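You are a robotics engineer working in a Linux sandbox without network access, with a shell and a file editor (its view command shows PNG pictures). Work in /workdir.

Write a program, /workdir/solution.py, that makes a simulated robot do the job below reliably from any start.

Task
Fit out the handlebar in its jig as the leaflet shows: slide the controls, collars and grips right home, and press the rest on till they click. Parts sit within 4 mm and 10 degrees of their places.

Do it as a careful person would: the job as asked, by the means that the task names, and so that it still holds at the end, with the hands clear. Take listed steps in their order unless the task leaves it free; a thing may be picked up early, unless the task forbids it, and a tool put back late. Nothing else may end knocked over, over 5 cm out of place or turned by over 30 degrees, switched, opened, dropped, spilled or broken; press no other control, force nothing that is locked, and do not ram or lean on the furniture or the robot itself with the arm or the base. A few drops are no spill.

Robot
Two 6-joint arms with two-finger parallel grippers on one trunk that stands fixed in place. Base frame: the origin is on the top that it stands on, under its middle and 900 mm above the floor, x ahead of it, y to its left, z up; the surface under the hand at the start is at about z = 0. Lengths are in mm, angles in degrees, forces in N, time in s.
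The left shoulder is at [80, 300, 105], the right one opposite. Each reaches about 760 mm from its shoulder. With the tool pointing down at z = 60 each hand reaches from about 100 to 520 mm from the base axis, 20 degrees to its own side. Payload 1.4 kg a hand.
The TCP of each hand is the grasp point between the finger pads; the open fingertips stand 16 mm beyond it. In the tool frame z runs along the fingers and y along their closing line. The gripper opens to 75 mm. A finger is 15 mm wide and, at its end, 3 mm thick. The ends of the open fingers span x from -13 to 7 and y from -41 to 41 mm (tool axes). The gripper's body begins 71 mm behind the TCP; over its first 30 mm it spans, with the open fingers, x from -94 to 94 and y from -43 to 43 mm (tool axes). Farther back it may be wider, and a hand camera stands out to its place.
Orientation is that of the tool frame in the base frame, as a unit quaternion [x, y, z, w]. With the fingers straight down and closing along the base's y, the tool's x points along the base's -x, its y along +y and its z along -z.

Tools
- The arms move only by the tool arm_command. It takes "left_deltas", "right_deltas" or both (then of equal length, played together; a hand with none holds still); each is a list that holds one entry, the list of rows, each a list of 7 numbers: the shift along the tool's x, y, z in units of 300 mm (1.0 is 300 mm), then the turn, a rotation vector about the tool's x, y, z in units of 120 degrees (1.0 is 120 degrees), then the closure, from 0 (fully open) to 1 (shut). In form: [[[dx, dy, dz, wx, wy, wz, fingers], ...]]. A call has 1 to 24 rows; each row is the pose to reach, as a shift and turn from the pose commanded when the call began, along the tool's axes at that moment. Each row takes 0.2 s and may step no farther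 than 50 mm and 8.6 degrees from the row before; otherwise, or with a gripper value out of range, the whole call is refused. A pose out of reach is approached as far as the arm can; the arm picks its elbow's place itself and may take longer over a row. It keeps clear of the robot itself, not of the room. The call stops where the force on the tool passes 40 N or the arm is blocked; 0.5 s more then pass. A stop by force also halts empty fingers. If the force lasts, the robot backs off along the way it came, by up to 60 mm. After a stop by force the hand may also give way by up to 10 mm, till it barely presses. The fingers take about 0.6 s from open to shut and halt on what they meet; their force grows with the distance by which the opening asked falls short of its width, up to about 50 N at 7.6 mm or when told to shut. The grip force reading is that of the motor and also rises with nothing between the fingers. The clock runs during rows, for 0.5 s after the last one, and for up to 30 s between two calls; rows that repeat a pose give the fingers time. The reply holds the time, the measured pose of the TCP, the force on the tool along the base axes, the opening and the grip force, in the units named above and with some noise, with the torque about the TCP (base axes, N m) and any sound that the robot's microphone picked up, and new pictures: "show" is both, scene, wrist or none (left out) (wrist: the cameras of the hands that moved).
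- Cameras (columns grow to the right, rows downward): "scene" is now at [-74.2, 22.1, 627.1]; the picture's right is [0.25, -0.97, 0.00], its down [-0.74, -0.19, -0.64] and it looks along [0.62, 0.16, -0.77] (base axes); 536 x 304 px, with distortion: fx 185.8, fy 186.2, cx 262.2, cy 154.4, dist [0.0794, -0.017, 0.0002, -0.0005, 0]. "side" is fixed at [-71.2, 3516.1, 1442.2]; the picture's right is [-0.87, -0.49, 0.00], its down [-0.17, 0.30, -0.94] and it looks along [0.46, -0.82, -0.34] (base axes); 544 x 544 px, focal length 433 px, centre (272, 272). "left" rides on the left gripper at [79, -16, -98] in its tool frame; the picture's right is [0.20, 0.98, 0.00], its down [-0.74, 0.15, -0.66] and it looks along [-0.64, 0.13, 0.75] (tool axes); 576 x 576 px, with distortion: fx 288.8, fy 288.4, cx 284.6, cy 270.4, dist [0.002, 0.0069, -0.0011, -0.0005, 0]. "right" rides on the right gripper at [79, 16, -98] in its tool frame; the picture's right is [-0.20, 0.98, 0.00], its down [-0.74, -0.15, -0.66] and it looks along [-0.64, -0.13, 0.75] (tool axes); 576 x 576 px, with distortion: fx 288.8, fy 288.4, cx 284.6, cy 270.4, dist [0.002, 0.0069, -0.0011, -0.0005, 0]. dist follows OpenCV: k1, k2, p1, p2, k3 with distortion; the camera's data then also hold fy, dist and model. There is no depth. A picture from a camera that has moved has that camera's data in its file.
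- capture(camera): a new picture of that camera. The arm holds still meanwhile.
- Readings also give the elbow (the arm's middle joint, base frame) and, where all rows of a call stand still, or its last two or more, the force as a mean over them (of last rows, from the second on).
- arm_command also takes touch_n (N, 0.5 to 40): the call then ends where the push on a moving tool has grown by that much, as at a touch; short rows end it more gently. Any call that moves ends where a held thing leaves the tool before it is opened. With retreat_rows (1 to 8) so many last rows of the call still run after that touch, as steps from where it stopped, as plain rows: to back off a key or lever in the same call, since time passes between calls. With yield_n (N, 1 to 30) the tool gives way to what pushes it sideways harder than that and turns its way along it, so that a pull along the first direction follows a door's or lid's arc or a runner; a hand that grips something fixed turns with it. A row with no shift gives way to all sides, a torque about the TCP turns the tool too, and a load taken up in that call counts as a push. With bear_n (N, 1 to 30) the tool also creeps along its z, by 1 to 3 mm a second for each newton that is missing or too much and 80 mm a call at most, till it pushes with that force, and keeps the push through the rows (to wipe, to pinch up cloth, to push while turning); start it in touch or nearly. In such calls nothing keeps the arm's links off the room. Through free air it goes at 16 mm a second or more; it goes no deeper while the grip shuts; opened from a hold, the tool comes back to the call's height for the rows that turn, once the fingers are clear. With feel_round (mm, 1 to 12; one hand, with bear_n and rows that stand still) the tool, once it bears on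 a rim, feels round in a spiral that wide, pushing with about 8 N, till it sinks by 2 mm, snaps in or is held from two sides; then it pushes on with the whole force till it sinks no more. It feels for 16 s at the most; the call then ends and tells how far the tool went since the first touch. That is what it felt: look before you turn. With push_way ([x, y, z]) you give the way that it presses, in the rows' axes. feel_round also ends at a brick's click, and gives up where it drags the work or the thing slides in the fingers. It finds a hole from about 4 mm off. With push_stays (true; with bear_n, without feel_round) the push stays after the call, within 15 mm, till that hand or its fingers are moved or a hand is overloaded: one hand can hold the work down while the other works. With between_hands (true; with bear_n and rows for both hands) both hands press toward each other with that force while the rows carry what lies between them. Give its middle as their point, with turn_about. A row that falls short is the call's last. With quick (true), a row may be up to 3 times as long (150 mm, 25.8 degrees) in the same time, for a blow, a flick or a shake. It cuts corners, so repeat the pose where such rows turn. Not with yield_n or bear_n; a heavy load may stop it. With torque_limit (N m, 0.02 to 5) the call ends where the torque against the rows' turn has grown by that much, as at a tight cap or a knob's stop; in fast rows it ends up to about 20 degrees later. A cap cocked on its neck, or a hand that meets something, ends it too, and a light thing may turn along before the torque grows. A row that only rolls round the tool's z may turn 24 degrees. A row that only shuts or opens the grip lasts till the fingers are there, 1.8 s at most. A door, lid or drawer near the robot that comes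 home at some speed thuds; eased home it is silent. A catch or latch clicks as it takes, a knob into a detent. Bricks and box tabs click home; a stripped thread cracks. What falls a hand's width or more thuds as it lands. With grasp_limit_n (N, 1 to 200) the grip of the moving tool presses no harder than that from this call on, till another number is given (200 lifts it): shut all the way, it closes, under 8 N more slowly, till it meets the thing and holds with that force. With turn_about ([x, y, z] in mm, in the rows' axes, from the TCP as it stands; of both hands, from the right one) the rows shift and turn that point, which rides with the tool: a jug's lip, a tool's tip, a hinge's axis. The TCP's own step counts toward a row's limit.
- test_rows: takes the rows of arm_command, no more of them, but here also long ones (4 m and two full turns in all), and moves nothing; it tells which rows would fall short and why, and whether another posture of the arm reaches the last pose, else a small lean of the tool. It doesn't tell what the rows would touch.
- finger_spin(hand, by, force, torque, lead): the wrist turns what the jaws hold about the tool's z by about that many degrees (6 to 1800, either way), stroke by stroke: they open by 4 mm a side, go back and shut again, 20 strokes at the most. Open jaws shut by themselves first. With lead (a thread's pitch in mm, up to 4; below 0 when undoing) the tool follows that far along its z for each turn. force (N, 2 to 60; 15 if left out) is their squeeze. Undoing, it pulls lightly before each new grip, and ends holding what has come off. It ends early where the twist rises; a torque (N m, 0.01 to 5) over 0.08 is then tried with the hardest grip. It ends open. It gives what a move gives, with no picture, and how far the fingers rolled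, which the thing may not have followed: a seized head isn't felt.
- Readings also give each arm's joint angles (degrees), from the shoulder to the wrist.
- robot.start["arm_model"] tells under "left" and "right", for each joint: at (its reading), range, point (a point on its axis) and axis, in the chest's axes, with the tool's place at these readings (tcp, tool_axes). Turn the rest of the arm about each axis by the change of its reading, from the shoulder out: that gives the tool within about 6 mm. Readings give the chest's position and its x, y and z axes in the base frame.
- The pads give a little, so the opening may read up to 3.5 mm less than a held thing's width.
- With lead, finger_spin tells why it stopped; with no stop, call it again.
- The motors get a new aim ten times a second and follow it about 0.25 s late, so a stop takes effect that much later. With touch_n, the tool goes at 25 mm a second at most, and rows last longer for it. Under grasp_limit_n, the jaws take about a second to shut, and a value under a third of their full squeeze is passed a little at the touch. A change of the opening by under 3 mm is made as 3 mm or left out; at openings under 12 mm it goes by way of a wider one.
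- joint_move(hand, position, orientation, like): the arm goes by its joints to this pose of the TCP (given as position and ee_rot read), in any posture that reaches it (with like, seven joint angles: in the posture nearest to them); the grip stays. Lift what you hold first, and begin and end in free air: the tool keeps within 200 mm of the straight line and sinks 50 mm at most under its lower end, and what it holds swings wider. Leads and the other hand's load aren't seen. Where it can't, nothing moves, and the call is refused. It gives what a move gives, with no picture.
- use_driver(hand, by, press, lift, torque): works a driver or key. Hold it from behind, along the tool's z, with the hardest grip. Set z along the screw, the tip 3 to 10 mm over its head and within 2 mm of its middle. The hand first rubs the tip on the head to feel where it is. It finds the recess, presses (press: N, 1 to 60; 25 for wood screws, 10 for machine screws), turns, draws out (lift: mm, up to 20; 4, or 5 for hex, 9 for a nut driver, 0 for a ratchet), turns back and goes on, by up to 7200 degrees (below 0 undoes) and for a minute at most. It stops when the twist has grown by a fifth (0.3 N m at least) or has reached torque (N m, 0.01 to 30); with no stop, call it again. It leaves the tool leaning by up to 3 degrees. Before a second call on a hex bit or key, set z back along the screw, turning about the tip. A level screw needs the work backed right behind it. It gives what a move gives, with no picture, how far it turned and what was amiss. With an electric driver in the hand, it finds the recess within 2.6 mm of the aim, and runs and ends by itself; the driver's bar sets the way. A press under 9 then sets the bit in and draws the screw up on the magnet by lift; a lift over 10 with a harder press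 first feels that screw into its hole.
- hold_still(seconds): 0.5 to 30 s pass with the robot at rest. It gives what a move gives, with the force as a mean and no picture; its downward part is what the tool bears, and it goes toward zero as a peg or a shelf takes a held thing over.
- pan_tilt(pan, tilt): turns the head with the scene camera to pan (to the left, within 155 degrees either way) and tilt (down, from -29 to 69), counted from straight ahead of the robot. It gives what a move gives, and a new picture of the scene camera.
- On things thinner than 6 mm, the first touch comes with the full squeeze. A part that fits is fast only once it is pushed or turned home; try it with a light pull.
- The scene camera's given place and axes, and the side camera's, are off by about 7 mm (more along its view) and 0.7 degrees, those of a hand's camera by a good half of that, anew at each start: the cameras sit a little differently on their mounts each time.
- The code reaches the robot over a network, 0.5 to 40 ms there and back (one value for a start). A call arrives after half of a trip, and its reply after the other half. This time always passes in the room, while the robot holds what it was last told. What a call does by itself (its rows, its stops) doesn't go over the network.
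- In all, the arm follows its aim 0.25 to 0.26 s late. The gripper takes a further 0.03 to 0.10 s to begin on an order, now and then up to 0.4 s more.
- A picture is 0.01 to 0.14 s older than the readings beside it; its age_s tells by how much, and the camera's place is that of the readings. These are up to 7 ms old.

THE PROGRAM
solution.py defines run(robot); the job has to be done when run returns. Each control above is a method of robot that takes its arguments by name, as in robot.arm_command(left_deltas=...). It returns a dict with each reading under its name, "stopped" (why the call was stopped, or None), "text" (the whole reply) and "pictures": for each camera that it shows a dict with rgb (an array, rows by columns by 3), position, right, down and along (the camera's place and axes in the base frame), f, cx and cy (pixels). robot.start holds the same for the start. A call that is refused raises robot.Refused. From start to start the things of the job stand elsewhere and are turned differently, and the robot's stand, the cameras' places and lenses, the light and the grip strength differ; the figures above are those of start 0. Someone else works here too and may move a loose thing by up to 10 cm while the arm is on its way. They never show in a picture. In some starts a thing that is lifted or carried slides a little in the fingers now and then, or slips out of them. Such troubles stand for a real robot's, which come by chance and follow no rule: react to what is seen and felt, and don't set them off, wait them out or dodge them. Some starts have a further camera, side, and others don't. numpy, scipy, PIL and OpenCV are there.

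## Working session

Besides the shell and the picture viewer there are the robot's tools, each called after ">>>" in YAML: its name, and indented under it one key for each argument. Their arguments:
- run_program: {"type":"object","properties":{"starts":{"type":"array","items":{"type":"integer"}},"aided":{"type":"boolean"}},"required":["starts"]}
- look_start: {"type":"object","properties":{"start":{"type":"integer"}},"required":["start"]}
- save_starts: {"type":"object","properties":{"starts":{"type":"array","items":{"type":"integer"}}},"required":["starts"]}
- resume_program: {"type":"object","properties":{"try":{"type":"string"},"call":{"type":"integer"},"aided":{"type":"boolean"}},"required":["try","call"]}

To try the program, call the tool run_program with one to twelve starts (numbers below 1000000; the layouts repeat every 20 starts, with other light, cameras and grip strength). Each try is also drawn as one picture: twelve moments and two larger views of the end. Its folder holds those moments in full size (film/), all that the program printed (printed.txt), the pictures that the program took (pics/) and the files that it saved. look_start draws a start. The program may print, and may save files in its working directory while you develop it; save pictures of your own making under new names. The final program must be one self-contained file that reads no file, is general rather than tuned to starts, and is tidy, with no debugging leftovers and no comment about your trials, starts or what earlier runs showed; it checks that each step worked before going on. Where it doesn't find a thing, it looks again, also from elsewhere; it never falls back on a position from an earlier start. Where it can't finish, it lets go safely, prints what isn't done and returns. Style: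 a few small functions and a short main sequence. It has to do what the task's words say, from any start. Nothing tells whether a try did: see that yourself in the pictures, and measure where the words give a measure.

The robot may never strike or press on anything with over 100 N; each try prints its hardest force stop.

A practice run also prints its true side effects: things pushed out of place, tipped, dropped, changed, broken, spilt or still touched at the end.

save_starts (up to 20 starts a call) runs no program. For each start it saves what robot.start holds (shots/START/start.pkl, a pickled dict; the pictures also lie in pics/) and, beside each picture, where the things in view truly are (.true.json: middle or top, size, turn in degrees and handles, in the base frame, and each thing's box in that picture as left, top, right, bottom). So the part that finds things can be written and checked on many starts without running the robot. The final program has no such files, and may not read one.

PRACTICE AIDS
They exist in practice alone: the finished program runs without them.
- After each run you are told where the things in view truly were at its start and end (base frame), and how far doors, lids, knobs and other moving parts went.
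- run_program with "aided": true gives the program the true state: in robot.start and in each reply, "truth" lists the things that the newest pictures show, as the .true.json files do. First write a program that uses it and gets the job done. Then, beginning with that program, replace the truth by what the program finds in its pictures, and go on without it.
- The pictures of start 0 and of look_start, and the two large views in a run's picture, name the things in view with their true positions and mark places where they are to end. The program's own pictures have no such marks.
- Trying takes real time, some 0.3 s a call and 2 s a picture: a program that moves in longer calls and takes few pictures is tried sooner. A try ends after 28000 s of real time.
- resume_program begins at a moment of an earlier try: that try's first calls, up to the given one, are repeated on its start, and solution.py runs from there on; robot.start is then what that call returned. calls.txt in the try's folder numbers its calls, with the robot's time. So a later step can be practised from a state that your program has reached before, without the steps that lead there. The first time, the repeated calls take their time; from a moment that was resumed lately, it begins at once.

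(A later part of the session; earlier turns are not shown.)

```bash
cd /workdir && ls -la . src dev && cat mk.sh && wc -l src/*.py
```

```text
.:
total 92
drwxr-xr-x  9 agent agent  4096 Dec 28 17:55 .
drwxr-xr-x 22 root  root   4096 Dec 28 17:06 ..
drwxr-xr-x  2 agent agent  4096 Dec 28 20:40 __pycache__
drwxr-xr-x  4 agent agent  4096 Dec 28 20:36 dev
-rwxr-xr-x  1 agent agent   202 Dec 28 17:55 mk.sh
drwxr-xr-x  2 agent agent  4096 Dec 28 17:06 pics
drwxr-xr-x 31 agent agent  4096 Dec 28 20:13 runs
drwxr-xr-x 22 agent agent  4096 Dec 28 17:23 shots
-rw-r--r--  1 agent agent 42253 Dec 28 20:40 solution.py
drwxr-xr-x  2 agent agent  4096 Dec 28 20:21 src
drwxr-xr-x  3 agent agent  4096 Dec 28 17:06 start0

dev:
total 37288
drwxr-xr-x 4 agent agent    4096 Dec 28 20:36 .
drwxr-xr-x 9 agent agent    4096 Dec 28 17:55 ..
-rw-r--r-- 1 agent agent    2775 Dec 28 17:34 ba.py
-rw-r--r-- 1 agent agent   22390 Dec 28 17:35 ba1.pkl
-rw-r--r-- 1 agent agent   22421 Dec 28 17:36 ba2.pkl
-rw-r--r-- 1 agent agent   22421 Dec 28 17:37 ba3.pkl
-rw-r--r-- 1 agent agent   18939 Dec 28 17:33 cam1.pkl
-rw-r--r-- 1 agent agent   16556 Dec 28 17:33 cam2.pkl
-rw-r--r-- 1 agent agent   68041 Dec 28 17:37 cams3.pkl
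-rw-r--r-- 1 agent agent   36337 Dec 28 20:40 core.py
-rw-r--r-- 1 agent agent    1512 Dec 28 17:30 crop.py
-rw-r--r-- 1 agent agent    1087 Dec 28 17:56 dry.py
-rw-r--r-- 1 agent agent     978 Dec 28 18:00 e1.py
-rw-r--r-- 1 agent agent    2061 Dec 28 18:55 e2.py
-rw-r--r-- 1 agent agent    3159 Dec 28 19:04 e3.py
-rw-r--r-- 1 agent agent    1000 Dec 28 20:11 e4.py
-rw-r--r-- 1 agent agent     855 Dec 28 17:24 ex1.py
-rw-r--r-- 1 agent agent    1907 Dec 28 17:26 ex2.py
-rw-r--r-- 1 agent agent    1894 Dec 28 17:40 ex3.py
-rw-r--r-- 1 agent agent     893 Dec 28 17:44 ex4.py
-rw-r--r-- 1 agent agent     510 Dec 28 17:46 fing.pkl
-rw-r--r-- 1 agent agent    4012 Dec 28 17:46 fing.py
-rw-r--r-- 1 agent agent    4916 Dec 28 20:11 hooks.py
-rw-r--r-- 1 agent agent    1348 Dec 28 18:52 jl.py
-rwxr-xr-x 1 agent agent     353 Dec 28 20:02 lg.sh
-rw-r--r-- 1 agent agent    4206 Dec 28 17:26 lib0.py
-rw-r--r-- 1 agent agent 2980248 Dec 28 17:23 m0.png
-rw-r--r-- 1 agent agent 2925052 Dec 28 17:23 m1.png
-rw-r--r-- 1 agent agent    1354 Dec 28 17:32 model0.py
-rw-r--r-- 1 agent agent    5979 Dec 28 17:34 model1.py
-rw-r--r-- 1 agent agent     508 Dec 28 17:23 montage.py
-rw-r--r-- 1 agent agent 2866688 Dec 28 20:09 o.png
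-rw-r--r-- 1 agent agent 3745654 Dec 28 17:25 o2.png
-rw-r--r-- 1 agent agent    2617 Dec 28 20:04 rp.py
-rw-r--r-- 1 agent agent  478155 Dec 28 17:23 s0_left.png
-rw-r--r-- 1 agent agent  458022 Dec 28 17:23 s0_right.png
-rw-r--r-- 1 agent agent  290240 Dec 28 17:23 s0_scene.png
-rw-r--r-- 1 agent agent  507318 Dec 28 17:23 s10_left.png
-rw-r--r-- 1 agent agent  501009 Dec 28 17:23 s10_right.png
-rw-r--r-- 1 agent agent  269251 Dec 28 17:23 s10_scene.png
-rw-r--r-- 1 agent agent  418722 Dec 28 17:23 s11_left.png
-rw-r--r-- 1 agent agent  470488 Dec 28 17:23 s11_right.png
-rw-r--r-- 1 agent agent  300515 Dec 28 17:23 s11_scene.png
-rw-r--r-- 1 agent agent  464847 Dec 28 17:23 s12_left.png
-rw-r--r-- 1 agent agent  538918 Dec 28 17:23 s12_right.png
-rw-r--r-- 1 agent agent  263306 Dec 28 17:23 s12_scene.png
-rw-r--r-- 1 agent agent  432797 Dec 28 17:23 s13_left.png
-rw-r--r-- 1 agent agent  509165 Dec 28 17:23 s13_right.png
-rw-r--r-- 1 agent agent  298649 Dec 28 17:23 s13_scene.png
-rw-r--r-- 1 agent agent  532576 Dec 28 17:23 s14_left.png
-rw-r--r-- 1 agent agent  487405 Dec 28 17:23 s14_right.png
-rw-r--r-- 1 agent agent  325881 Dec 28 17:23 s14_scene.png
-rw-r--r-- 1 agent agent  490543 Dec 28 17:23 s15_left.png
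-rw-r--r-- 1 agent agent  432773 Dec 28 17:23 s15_right.png
-rw-r--r-- 1 agent agent  294714 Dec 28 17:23 s15_scene.png
-rw-r--r-- 1 agent agent  479544 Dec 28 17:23 s16_left.png
-rw-r--r-- 1 agent agent  450241 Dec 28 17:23 s16_right.png
-rw-r--r-- 1 agent agent  297087 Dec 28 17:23 s16_scene.png
-rw-r--r-- 1 agent agent  526152 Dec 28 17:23 s17_left.png
-rw-r--r-- 1 agent agent  545065 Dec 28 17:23 s17_right.png
-rw-r--r-- 1 agent agent  267434 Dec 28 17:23 s17_scene.png
-rw-r--r-- 1 agent agent  506498 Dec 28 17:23 s18_left.png
-rw-r--r-- 1 agent agent  545653 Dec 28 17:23 s18_right.png
-rw-r--r-- 1 agent agent  284588 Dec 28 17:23 s18_scene.png
-rw-r--r-- 1 agent agent  463673 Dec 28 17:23 s19_left.png
-rw-r--r-- 1 agent agent  536486 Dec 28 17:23 s19_right.png
-rw-r--r-- 1 agent agent  293948 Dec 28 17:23 s19_scene.png
-rw-r--r-- 1 agent agent  529671 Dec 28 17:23 s1_left.png
-rw-r--r-- 1 agent agent  415832 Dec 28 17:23 s1_right.png
-rw-r--r-- 1 agent agent  292728 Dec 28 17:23 s1_scene.png
-rw-r--r-- 1 agent agent  538079 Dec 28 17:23 s2_left.png
-rw-r--r-- 1 agent agent  450357 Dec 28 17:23 s2_right.png
-rw-r--r-- 1 agent agent  288771 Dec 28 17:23 s2_scene.png
-rw-r--r-- 1 agent agent  396489 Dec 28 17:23 s3_left.png
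-rw-r--r-- 1 agent agent  504191 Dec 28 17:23 s3_right.png
-rw-r--r-- 1 agent agent  294754 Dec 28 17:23 s3_scene.png
-rw-r--r-- 1 agent agent  479917 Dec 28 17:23 s4_left.png
-rw-r--r-- 1 agent agent  519242 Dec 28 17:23 s4_right.png
-rw-r--r-- 1 agent agent  267400 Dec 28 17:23 s4_scene.png
-rw-r--r-- 1 agent agent  414688 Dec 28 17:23 s5_left.png
-rw-r--r-- 1 agent agent  508914 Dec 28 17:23 s5_right.png
-rw-r--r-- 1 agent agent  290034 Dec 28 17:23 s5_scene.png
-rw-r--r-- 1 agent agent  508775 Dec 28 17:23 s6_left.png
-rw-r--r-- 1 agent agent  470027 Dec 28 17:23 s6_right.png
-rw-r--r-- 1 agent agent  317326 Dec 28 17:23 s6_scene.png
-rw-r--r-- 1 agent agent  409924 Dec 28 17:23 s7_left.png
-rw-r--r-- 1 agent agent  491060 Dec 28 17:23 s7_right.png
-rw-r--r-- 1 agent agent  300214 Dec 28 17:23 s7_scene.png
-rw-r--r-- 1 agent agent  527482 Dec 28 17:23 s8_left.png
-rw-r--r-- 1 agent agent  460377 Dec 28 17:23 s8_right.png
-rw-r--r-- 1 agent agent  301244 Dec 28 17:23 s8_scene.png
-rw-r--r-- 1 agent agent  423346 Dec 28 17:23 s9_left.png
-rw-r--r-- 1 agent agent  420217 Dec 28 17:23 s9_right.png
-rw-r--r-- 1 agent agent  316082 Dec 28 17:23 s9_scene.png
-rw-r--r-- 1 agent agent    1675 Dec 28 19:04 sim.py
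drwxr-xr-x 2 agent agent    4096 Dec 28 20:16 src_v1
drwxr-xr-x 2 agent agent    4096 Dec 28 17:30 sv
-rw-r--r-- 1 agent agent     643 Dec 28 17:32 t1.py
-rw-r--r-- 1 agent agent    1517 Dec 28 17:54 t10.py
-rw-r--r-- 1 agent agent    1153 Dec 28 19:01 t11.py
-rw-r--r-- 1 agent agent     407 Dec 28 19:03 t12.py
-rw-r--r-- 1 agent agent     619 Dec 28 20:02 t13.py
-rw-r--r-- 1 agent agent    1546 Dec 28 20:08 t14.py
-rw-r--r-- 1 agent agent    1978 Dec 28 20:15 t15.py
-rw-r--r-- 1 agent agent    2198 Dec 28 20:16 t16.py
-rw-r--r-- 1 agent agent     724 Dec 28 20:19 t17.py
-rw-r--r-- 1 agent agent    1573 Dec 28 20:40 t18.py
-rw-r--r-- 1 agent agent     843 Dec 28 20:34 t19.py
-rw-r--r-- 1 agent agent    2705 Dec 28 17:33 t2.py
-rw-r--r-- 1 agent agent    1725 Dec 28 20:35 t20.py
-rw-r--r-- 1 agent agent    2954 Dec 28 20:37 t21.py
-rw-r--r-- 1 agent agent     515 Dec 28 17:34 t3.py
-rw-r--r-- 1 agent agent    1426 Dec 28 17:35 t4.py
-rw-r--r-- 1 agent agent     671 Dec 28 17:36 t5.py
-rw-r--r-- 1 agent agent    1965 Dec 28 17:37 t6.py
-rw-r--r-- 1 agent agent    2306 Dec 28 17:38 t7.py
-rw-r--r-- 1 agent agent    1110 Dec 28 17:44 t8.py
-rw-r--r-- 1 agent agent     682 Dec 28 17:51 t9.py
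-rw-r--r-- 1 agent agent    3706 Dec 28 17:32 tools.py
-rwxr-xr-x 1 agent agent     891 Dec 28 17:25 view.py
-rw-r--r-- 1 agent agent    7047 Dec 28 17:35 vis.py

src:
total 56
drwxr-xr-x 2 agent agent  4096 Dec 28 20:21 .
drwxr-xr-x 9 agent agent  4096 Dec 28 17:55 ..
-rw-r--r-- 1 agent agent  7615 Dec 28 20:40 a_geometry.py
-rw-r--r-- 1 agent agent  7540 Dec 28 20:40 b_things.py
-rw-r--r-- 1 agent agent  6486 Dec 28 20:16 c_picture.py
-rw-r--r-- 1 agent agent 10223 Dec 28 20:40 d_arm.py
-rw-r--r-- 1 agent agent  4472 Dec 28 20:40 e_looking.py
-rw-r--r-- 1 agent agent     1 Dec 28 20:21 f_job.py
#!/bin/bash
cd /workdir; cat src/[a-f]_*.py > dev/core.py
if [ -n "$1" ]; then cat dev/core.py dev/hooks.py dev/$1.py > solution.py; else cat src/*.py > solution.py; fi
python -m py_compile solution.py
  176 src/a_geometry.py
  133 src/b_things.py
  104 src/c_picture.py
  188 src/d_arm.py
   81 src/e_looking.py
    1 src/f_job.py
  683 total
```

```bash
cd /workdir && cat src/a_geometry.py src/b_things.py
```

```text
"""Fits out the handlebar in the leaflet's order.

The world frame is the jig's: origin in the middle of the bar, y along it to the left, z up. Poses are
4 x 4 matrices, lengths are in mm. Things are found by colour in the hand cameras' pictures and then
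measured by fitting their outlines; the jig serves as the target that corrects the arms' readings.
"""
import cv2
import numpy as np
from scipy.spatial import cKDTree
from scipy.spatial.transform import Rotation

inv, norm = np.linalg.inv, np.linalg.norm
UP = np.array([0.0, 0.0, 1.0])
RANDOM = np.random.default_rng(0)


# ---------------------------------------------------------------- poses

def pose(p=(0, 0, 0), R=np.eye(3)):
    T = np.eye(4)
    T[:3, :3], T[:3, 3] = R, p
    return T


def twist(v):
    """The pose of a shift and a rotation vector."""
    return pose(v[:3], cv2.Rodrigues(np.array(v[3:], float))[0])


def between(A, B):
    """Shift and rotation vector that lead from pose A to pose B, in A's axes."""
    T = inv(A) @ B
    return np.r_[T[:3, 3], Rotation.from_matrix(T[:3, :3]).as_rotvec()]


def turn(axis, degrees):
    return twist(np.r_[0, 0, 0, np.eye(3)["xyz".index(axis)] * np.radians(degrees)])


def heading(T):
    return np.degrees(np.arctan2(T[1, 0], T[0, 0]))


def shifted(T, by):
    return pose(by) @ T


def carry(T, points):
    return np.asarray(points) @ T[:3, :3].T + T[:3, 3]


def unit(v):
    return v / (norm(v, axis=-1, keepdims=True) + 1e-12)


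def doubt(mm, degrees):
    """Covariance of a pose from the spreads of its shift and its turn."""
    return np.diag(np.r_[np.ones(3) * mm, np.ones(3) * np.radians(degrees)] ** 2)


def pointing(yaw, lean, roll=0):
    """Fingers down with the camera toward the robot, then leant to the camera's side and turned."""
    return turn("z", yaw) @ turn("x", roll) @ turn("y", 180 - lean)


# ---------------------------------------------------------------- shapes

def loft(outlines, at=(0, 0, 0), axis="z"):
    """A solid through stacked outlines: its quads, its edges and the two quads that meet at each edge."""
    P = np.roll(np.array(outlines, float), "zxy".index(axis), axis=2) + at
    Q = np.roll(P, -1, axis=1)
    quads = np.stack([P[:-1], Q[:-1], Q[1:], P[1:]], 2)
    n = np.arange(quads[..., 0, 0].size).reshape(quads.shape[:2])
    edges = np.r_[np.stack([P[1:-1], Q[1:-1]], 2), np.stack([P[:-1], P[1:]], 2)]
    sides = np.r_[np.stack([n[:-1], n[1:]], 2), np.stack([np.roll(n, 1, 1), n], 2)]
    return quads.reshape(-1, 4, 3), edges.reshape(-1, 2, 3), sides.reshape(-1, 2)


def lathe(profile, at=(0, 0, 0), axis="z", start=0.0, n=28):
    """A round solid from (radius, height) pairs; a start angle leaves a flat on it."""
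    a = np.linspace(start, 2 * np.pi - start, n, endpoint=start > 0)
    return loft([np.c_[r * np.cos(a), r * np.sin(a), np.full(n, h)] for r, h in profile], at, axis)


def oblong(profile, at=(0, 0, 0)):
    """A solid from (half length, half width, height) triples."""
    return loft([[(a, b, h), (-a, b, h), (-a, -b, h), (a, -b, h)] for a, b, h in profile], at)


def box(x0, x1, half, z0, z1, y=0):
    a = (x1 - x0) / 2
    return oblong([(0, 0, z0), (a, half, z0), (a, half, z1), (0, 0, z1)], (x0 + a, y, 0))


def rounded_box(x0, x1, half, z0, z1, r):
    bend = np.radians([0, 30, 60, 90])
    a = np.concatenate([bend + k * np.pi / 2 for k in range(4)])
    corners = np.repeat([(1, 1), (-1, 1), (-1, -1), (1, -1)], 4, axis=0) * ((x1 - x0) / 2 - r, half - r)
    levels = [(0, 0, z0)] + [(1, r * np.sin(b), z0 + r - r * np.cos(b)) for b in bend]
    levels += [(1, r * np.cos(b), z1 - r + r * np.sin(b)) for b in bend] + [(0, 0, z1)]
    return loft([np.c_[k * corners + s * np.c_[np.cos(a), np.sin(a)], np.full(16, h)] for k, s, h in levels],
                ((x0 + x1) / 2, 0, 0))


def tube(outer, inner, half, flat=np.inf):
    """A tube along y, whose bore may have a flat at its top."""
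    a = np.arange(28) * np.pi / 14
    skin, bore = (np.c_[np.minimum(r * np.cos(a), top), r * np.sin(a)] for r, top in ((outer, np.inf), (inner, flat)))
    stations = (bore, -half), (skin, -half), (skin, half), (bore, half), (bore, -half), (skin, -half)
    return loft([np.c_[outline, np.full(28, y)] for outline, y in stations], axis="y")


def dome(r, z0, z1, top):
    return [(0, z0), (r, z0)] + [(r * np.cos(a), z1 + (top - z1) * np.sin(a)) for a in np.linspace(0, np.pi / 2, 7)]


def rod(path, r):
    """A round rod along level points (x, y, z) that run in y."""
    a = np.arange(12) * np.pi / 6
    stations = [(path[0], 0)] + [(p, r) for p in path] + [(path[-1], 0)]
    return loft([np.c_[z + s * np.cos(a), x + s * np.sin(a), np.full(12, y)] for (x, y, z), s in stations], axis="y")


def dotted(quads):
    """Points about 3 mm apart all over the quads."""
    def dots(a, b, c, d):
        s, t = (np.linspace(0, 1, 2 + int(max(norm(u), norm(v)) / 3)) for u, v in ((b - a, c - d), (d - a, c - b)))
        s, t = s[:, None, None], t[:, None]
        return ((a + s * (b - a)) * (1 - t) + (d + s * (c - d)) * t).reshape(-1, 3)
    points = np.concatenate([dots(*quad) for quad in quads])
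    return points[np.unique(np.round(points / 2.5), axis=0, return_index=True)[1]]


class Shape:
    """Solids that form one rigid thing."""

    def __init__(self, *solids):
        starts = np.cumsum([0] + [len(solid[0]) for solid in solids])
        self.quads = np.concatenate([solid[0] for solid in solids])
        self.edges = np.concatenate([solid[1] for solid in solids])
        self.sides = np.concatenate([solid[2] + start for solid, start in zip(solids, starts)])
        self.normals = unit(np.cross(self.quads[:, 2] - self.quads[:, 0], self.quads[:, 3] - self.quads[:, 1]))
        self.real = (norm(self.normals[self.sides], axis=2) > 0.5).all(1)
        self.real &= norm(self.edges[:, 0] - self.edges[:, 1], axis=1) > 1e-6
        self.sharp = self.normals[self.sides].prod(1).sum(1) < 0.8
        self.skin, self.skins = dotted(self.quads), [dotted(solid[0]) for solid in solids]

    def facing(self, eye):
        return ((eye - self.quads[:, 0]) * self.normals).sum(1) > 1e-6

    def outline(self, eye, step):
        """Points on the rims and sharp edges that face the eye, step radians apart, with their directions."""
        front = self.facing(eye)[self.sides]
        shown = self.real & ((front[:, 0] != front[:, 1]) | (self.sharp & front.all(1)))
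        a, b = self.edges[shown, 0], self.edges[shown, 1]
        length = np.cumsum(np.r_[0, norm(unit(a - eye) - unit(b - eye), axis=1)])
        t = np.interp(np.arange(step / 2, length[-1], step), length, np.arange(len(length)))
        a, b, t = a[t.astype(int)], b[t.astype(int)], t[:, None] % 1
        near = t * norm(a - eye, axis=1, keepdims=True) / norm(b - eye, axis=1, keepdims=True)
        return a + near / (1 - t + near) * (b - a), unit(b - a)


def hidden(points, blockers):
    """Which points lie behind one of the blockers (shape, pose), all in the camera's axes."""
    out, rays = np.zeros(len(points), bool), unit(points)
    for shape, T in blockers:
        front = shape.facing(inv(T)[:3, 3])
        quads, normals = carry(T, shape.quads[front]), shape.normals[front] @ T[:3, :3].T
        middle = unit(quads.sum((0, 1)))
        cone = (unit(quads) @ middle).min(initial=1)
        near = np.flatnonzero(~out & ((rays @ middle >= cone) | (cone < 0.1)))
        behind = points[near] @ normals.T < (normals * quads[:, 0]).sum(1) - 0.15
        for k in range(4):
            behind &= points[near] @ np.cross(quads[:, k], quads[:, (k + 1) % 4]).T <= 0
        out[near] = behind.any(1)
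    return out


# ---------------------------------------------------------------- the hand, the jig and the parts

def finger(side):
    sections = [(-69, 0, 0, 3, 0), (-69, -94, 6.3, 3, 27), (-58, -90, 6.3, 3, 26), (-45, -60.3, 6.3, 3.1, 19),
                (-10.3, -28.6, 6.3, 0.8, 6.7), (16, -5.4, 6.7, -0.1, 2.6), (16, 0, 0, 1, 0)]
    return Shape(loft([[(x1, side * (gap + thick), z), (x0, side * (gap + thick), z), (x0, side * gap, z),
                        (x1, side * gap, z)][::side] for z, x0, x1, gap, thick in sections]))


FINGERS = {side: finger(side) for side in (1, -1)}
PALM = Shape(box(-94, 8, 50, -101, -62), lathe([(0, -210), (38, -210), (38, -101), (0, -101)], (-44, 0, 0)))
CAMERA = Shape(box(-13, 13, 13, -24, 2))
FINGERTIP = pose((0.6, 0, 16))


def fingers(opening):
    return [(shape, pose((0, side * opening / 2, 0))) for side, shape in FINGERS.items()]


def hand(opening):
    return fingers(opening) + [(PALM, np.eye(4))]


MAT = -82.0          # height of the mat under the bar
TABLE = -94.0        # height of the table that the mat's board and the robot stand on
AHEAD = 178.0        # foot of the leaflet, which leans back by 1 in 5
BAR_END = 210.0
RIM = 5.2            # height of the rims round the sockets

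JIG = Shape(
    rounded_box(-51.5, 42, 34, -19.3, 12, 2),
    rounded_box(42, 82, 54, -9.5, -4.5, 1.5),
    lathe([(0, -208), (11, -208), (11, 208), (0, 208)], axis="y", start=np.arccos(8.5 / 11)),
    lathe([(0, -BAR_END), (8.1, -BAR_END), (9.3, -208)], axis="y"),
    lathe([(9.3, 208), (8.1, BAR_END), (0, BAR_END)], axis="y"),
    lathe([(0, -56), (15, -56), (15, -34)], axis="y"),
    lathe([(15, 34), (15, 56), (0, 56)], axis="y"),
    oblong([(28.1, 23.1, 12), (28.1, 23.1, 16.3), (25.9, 20.9, 16.3), (25.9, 20.9, 12)], (6, 0, 0)),
    oblong([(10.2, 10.2, -4.5), (10.2, 10.2, 0.3), (7.8, 7.8, 0.3), (7.8, 7.8, -4.5)], (67, 0, 0)),
    lathe([(9.7, 12), (9.7, 16.3), (7.8, 16.3), (7.8, 12)], (-40, 0, 0)),
    *[lathe([(9.7, -4.5), (9.7, -0.6), (7.7, -0.6), (7.7, -4.5)], (66.8, y, 0)) for y in (42, -42)],
    *[box(-0.3, 12.3, 1.1, 11, 12.2, y) for y in (-6, -2, 2, 6)])

BAR_DOTS = np.array([(0, side * y, 8.5) for side in (1, -1) for y in range(65, 205, 27)])
JIG_COLOURS = [(BAR_DOTS, (1.05, 1.05, 1.1)),
               (np.r_[BAR_DOTS[::2] + (24, 0, 0), BAR_DOTS[1::2] - (24, 0, 8)], (0.53, 0.67, 0.75)),
               (np.array([(x, y, 12) for x in (-45, -20, 5, 30) for y in (-28, 28)]), (0.56, 0.59, 0.64))]


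def rubber(width):
    """A grip that the fingers have squashed to this width."""
    quads, edges, sides = tube(16.3, 12.6, 50)
    scale = (np.clip(width / 32.4, 0.7, 1), 1, 1)
    return Shape((quads * scale, edges * scale, sides))


RING, FOOT = tube(15.7, 12.1, 8.8, flat=9.7), box(-7.6, 7.6, 7.6, -25.6, -14.5)
SWITCH = Shape(RING, FOOT, box(-24.1, -12.9, 8.4, -3.1, 13.6), box(-24, -13.9, 5.7, 13.6, 18.5))
BELL = Shape(lathe(dome(18.6, 18.8, 23.7, 34.5)), RING, FOOT, box(-26.8, -10, 3.9, 11.8, 14.6))
THROTTLE = Shape(RING, FOOT, box(-35.3, -14.5, 8.6, -8.3, -3.8))
BRAKE = Shape(rod([(37.3, 4.6, 1.6), (45.2, 31.4, 1.6), (40.1, 71.2, 1.6), (42.1, 104, 1.6)], 4.6),
              RING, box(14.5, 41.9, 7.5, -5.1, 4.6), FOOT)
COLLAR = Shape(tube(15.7, 11.9, 4.8))
GRIP = rubber(32.4)
CAP = Shape(lathe([(0, 0), (12.7, 0), (12.7, -7), (15.7, -7), (15.7, 5.7), (13.8, 7), (0, 7)], axis="y"))
DISPLAY = Shape(box(-19.9, -13.7, 15.3, 13, 13.8), box(-24.7, 24.7, 19.9, 0, 13.7), box(-21.7, 21.7, 16.8, 13, 13.75))
COVER = Shape(oblong([(29, 24.2, 16.1), (29, 24.2, 0), (31.9, 26.9, 0), (31.9, 26.9, 16.5), (23, 18.1, 16.5),
                      (23, 18.1, 16.1), (29, 24.2, 16.1), (29, 24.2, 0)]))
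KEY = Shape(lathe([(0, 0), (6.9, 0), (6.9, 13.4), (5.5, 14.8), (0, 14.8)]))
LAMP = Shape(lathe([(0, -16), (11.2, -16), (15.8, -12), (15.8, 14.9), (13.2, 16), (0, 16)], axis="x"),
             box(-6.8, 6.8, 6.8, -23, -14))
SIGNAL = Shape(lathe(dome(9.7, 5.9, 16.7, 23.1)), lathe([(0, 0), (6.3, 0), (6.3, 5.9)]))


class Part:
    """A part with the colours of its first solids, its place, how it lies on the mat, and the holds that it allows."""

    def __init__(self, name, shape, colours, home, lying, holds):
        self.name, self.shape, self.colours, self.home, self.lying, self.holds = name, shape, colours, home, lying, holds
        self.on_bar = norm(home[[0, 2], 3]) < 1
        self.way = np.array([0, -np.sign(home[1, 3]), 0]) if self.on_bar else -UP
        self.entry = BAR_END - abs(home[1, 3]) - shape.skin[:, 1].min() if self.on_bar else RIM
        self.soft, self.clicks = shape is GRIP, shape is CAP or not self.on_bar
        self.pose, self.fitted = None, False

    def before_home(self, distance):
        return shifted(self.home, -self.way * distance)

    def shortfall(self):
        """How far it still has to go along its way."""
        return (self.home[:3, 3] - self.pose[:3, 3]) @ self.way

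    def engaged(self):
        """Whether it is on the bar or in its socket."""
        return self.shortfall() < self.entry - 2.6 and norm(np.cross(self.pose[:3, 3] - self.home[:3, 3], self.way)) < 5


def holds(tip, width, yaws, leans, roll=0):
    """Poses of the tool in a part's frame, with the widths held, best first."""
    return [(pose(tip) @ pointing(yaw, lean, roll) @ inv(FINGERTIP), width) for lean in leans for yaw in yaws]


def leaflet():
    """The parts in the leaflet's order."""
    def raised(height):
        return pose((0, 0, height))

    def pair(name, shape, colours, y, hold):
        return [Part(f"{side} {name}", shape, colours, turn("z", yaw) @ pose((0, y, 0)), raised(16), hold)
                for side, yaw in (("right", 180), ("left", 0))]
    leans, round_about, iron = (10, 20, 0, 30), range(0, 360, 30), (0.3, 0.34, 0.37)
    return [
        Part("light switch", SWITCH, [(0.17, 0.36, 0.58)], pose((0, -65, 0)), raised(26),
             holds((-4.2, 0, -6), 39.8, [90], [20, 25, 30], 2)),
        Part("bell", BELL, [(0.72, 0.61, 0.3)], pose((0, 65, 0)), raised(26), holds((0, 0, 19), 37.2, [-90], [15])),
        Part("throttle", THROTTLE, [(0.68, 0.14, 0.09)], pose((0, -83, 0)), raised(26),
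             holds((-10, 0, -12), 51.4, [90], [38])),
        Part("brake lever", BRAKE, [(0.9, 0.9, 0.95), iron, iron], pose((0, 83, 0)), raised(26) @ turn("y", 7),
             holds((13.1, -1, -4), 58.2, [-90], [38, 34])),
        *pair("collar", COLLAR, [(0.14, 0.48, 0.29)], 97, holds((0, 2, -3.5), 31.4, [-90], [30, 20, 10])),
        *pair("grip", GRIP, [(0.62, 0.39, 0.21)], 152, holds((0, 0, -7), 32.6, [-90], [20])),
        *pair("end cap", CAP, [(0.54, 0.13, 0.08)], BAR_END, holds((0, 1, -3.5), 31.4, [-90], [30, 20, 10])),
        Part("display", DISPLAY, [(0.48, 0.91, 0.63)], pose((6, 0, 12)), raised(0),
             holds((0, 0, 7.5), 49.6, [-90, 90], leans) + holds((0, 0, 7.5), 39.8, [0, 180], leans)),
        Part("cover", COVER, [(0.99, 0.62, 0.43)], pose((6, 0, 12)), raised(0),
             holds((0, 0, 7), 53.8, [0, 180], leans) + holds((0, 0, 7), 63.8, [-90, 90], leans)),
        Part("key", KEY, [(0.31, 0.62, 0.45)], pose((-40, 0, 12)), raised(0), holds((0, 0, 8.5), 13.8, round_about, leans)),
        Part("lamp", LAMP, [(0.16, 0.17, 0.18)], pose((67, 0, 18.5)), raised(23),
             holds((0, 0, -5), 32, [-90, 90], leans) + holds((0, 0, -6), 31.6, [0, 180], leans)),
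        *[Part(f"{side} signal", SIGNAL, [(0.92, 0.74, 0.37)], pose((66.8, y, -4.5)), raised(0),
               holds((0, 0, 9.5), 19.4, round_about, leans)) for side, y in (("right", -42), ("left", 42))]]
```

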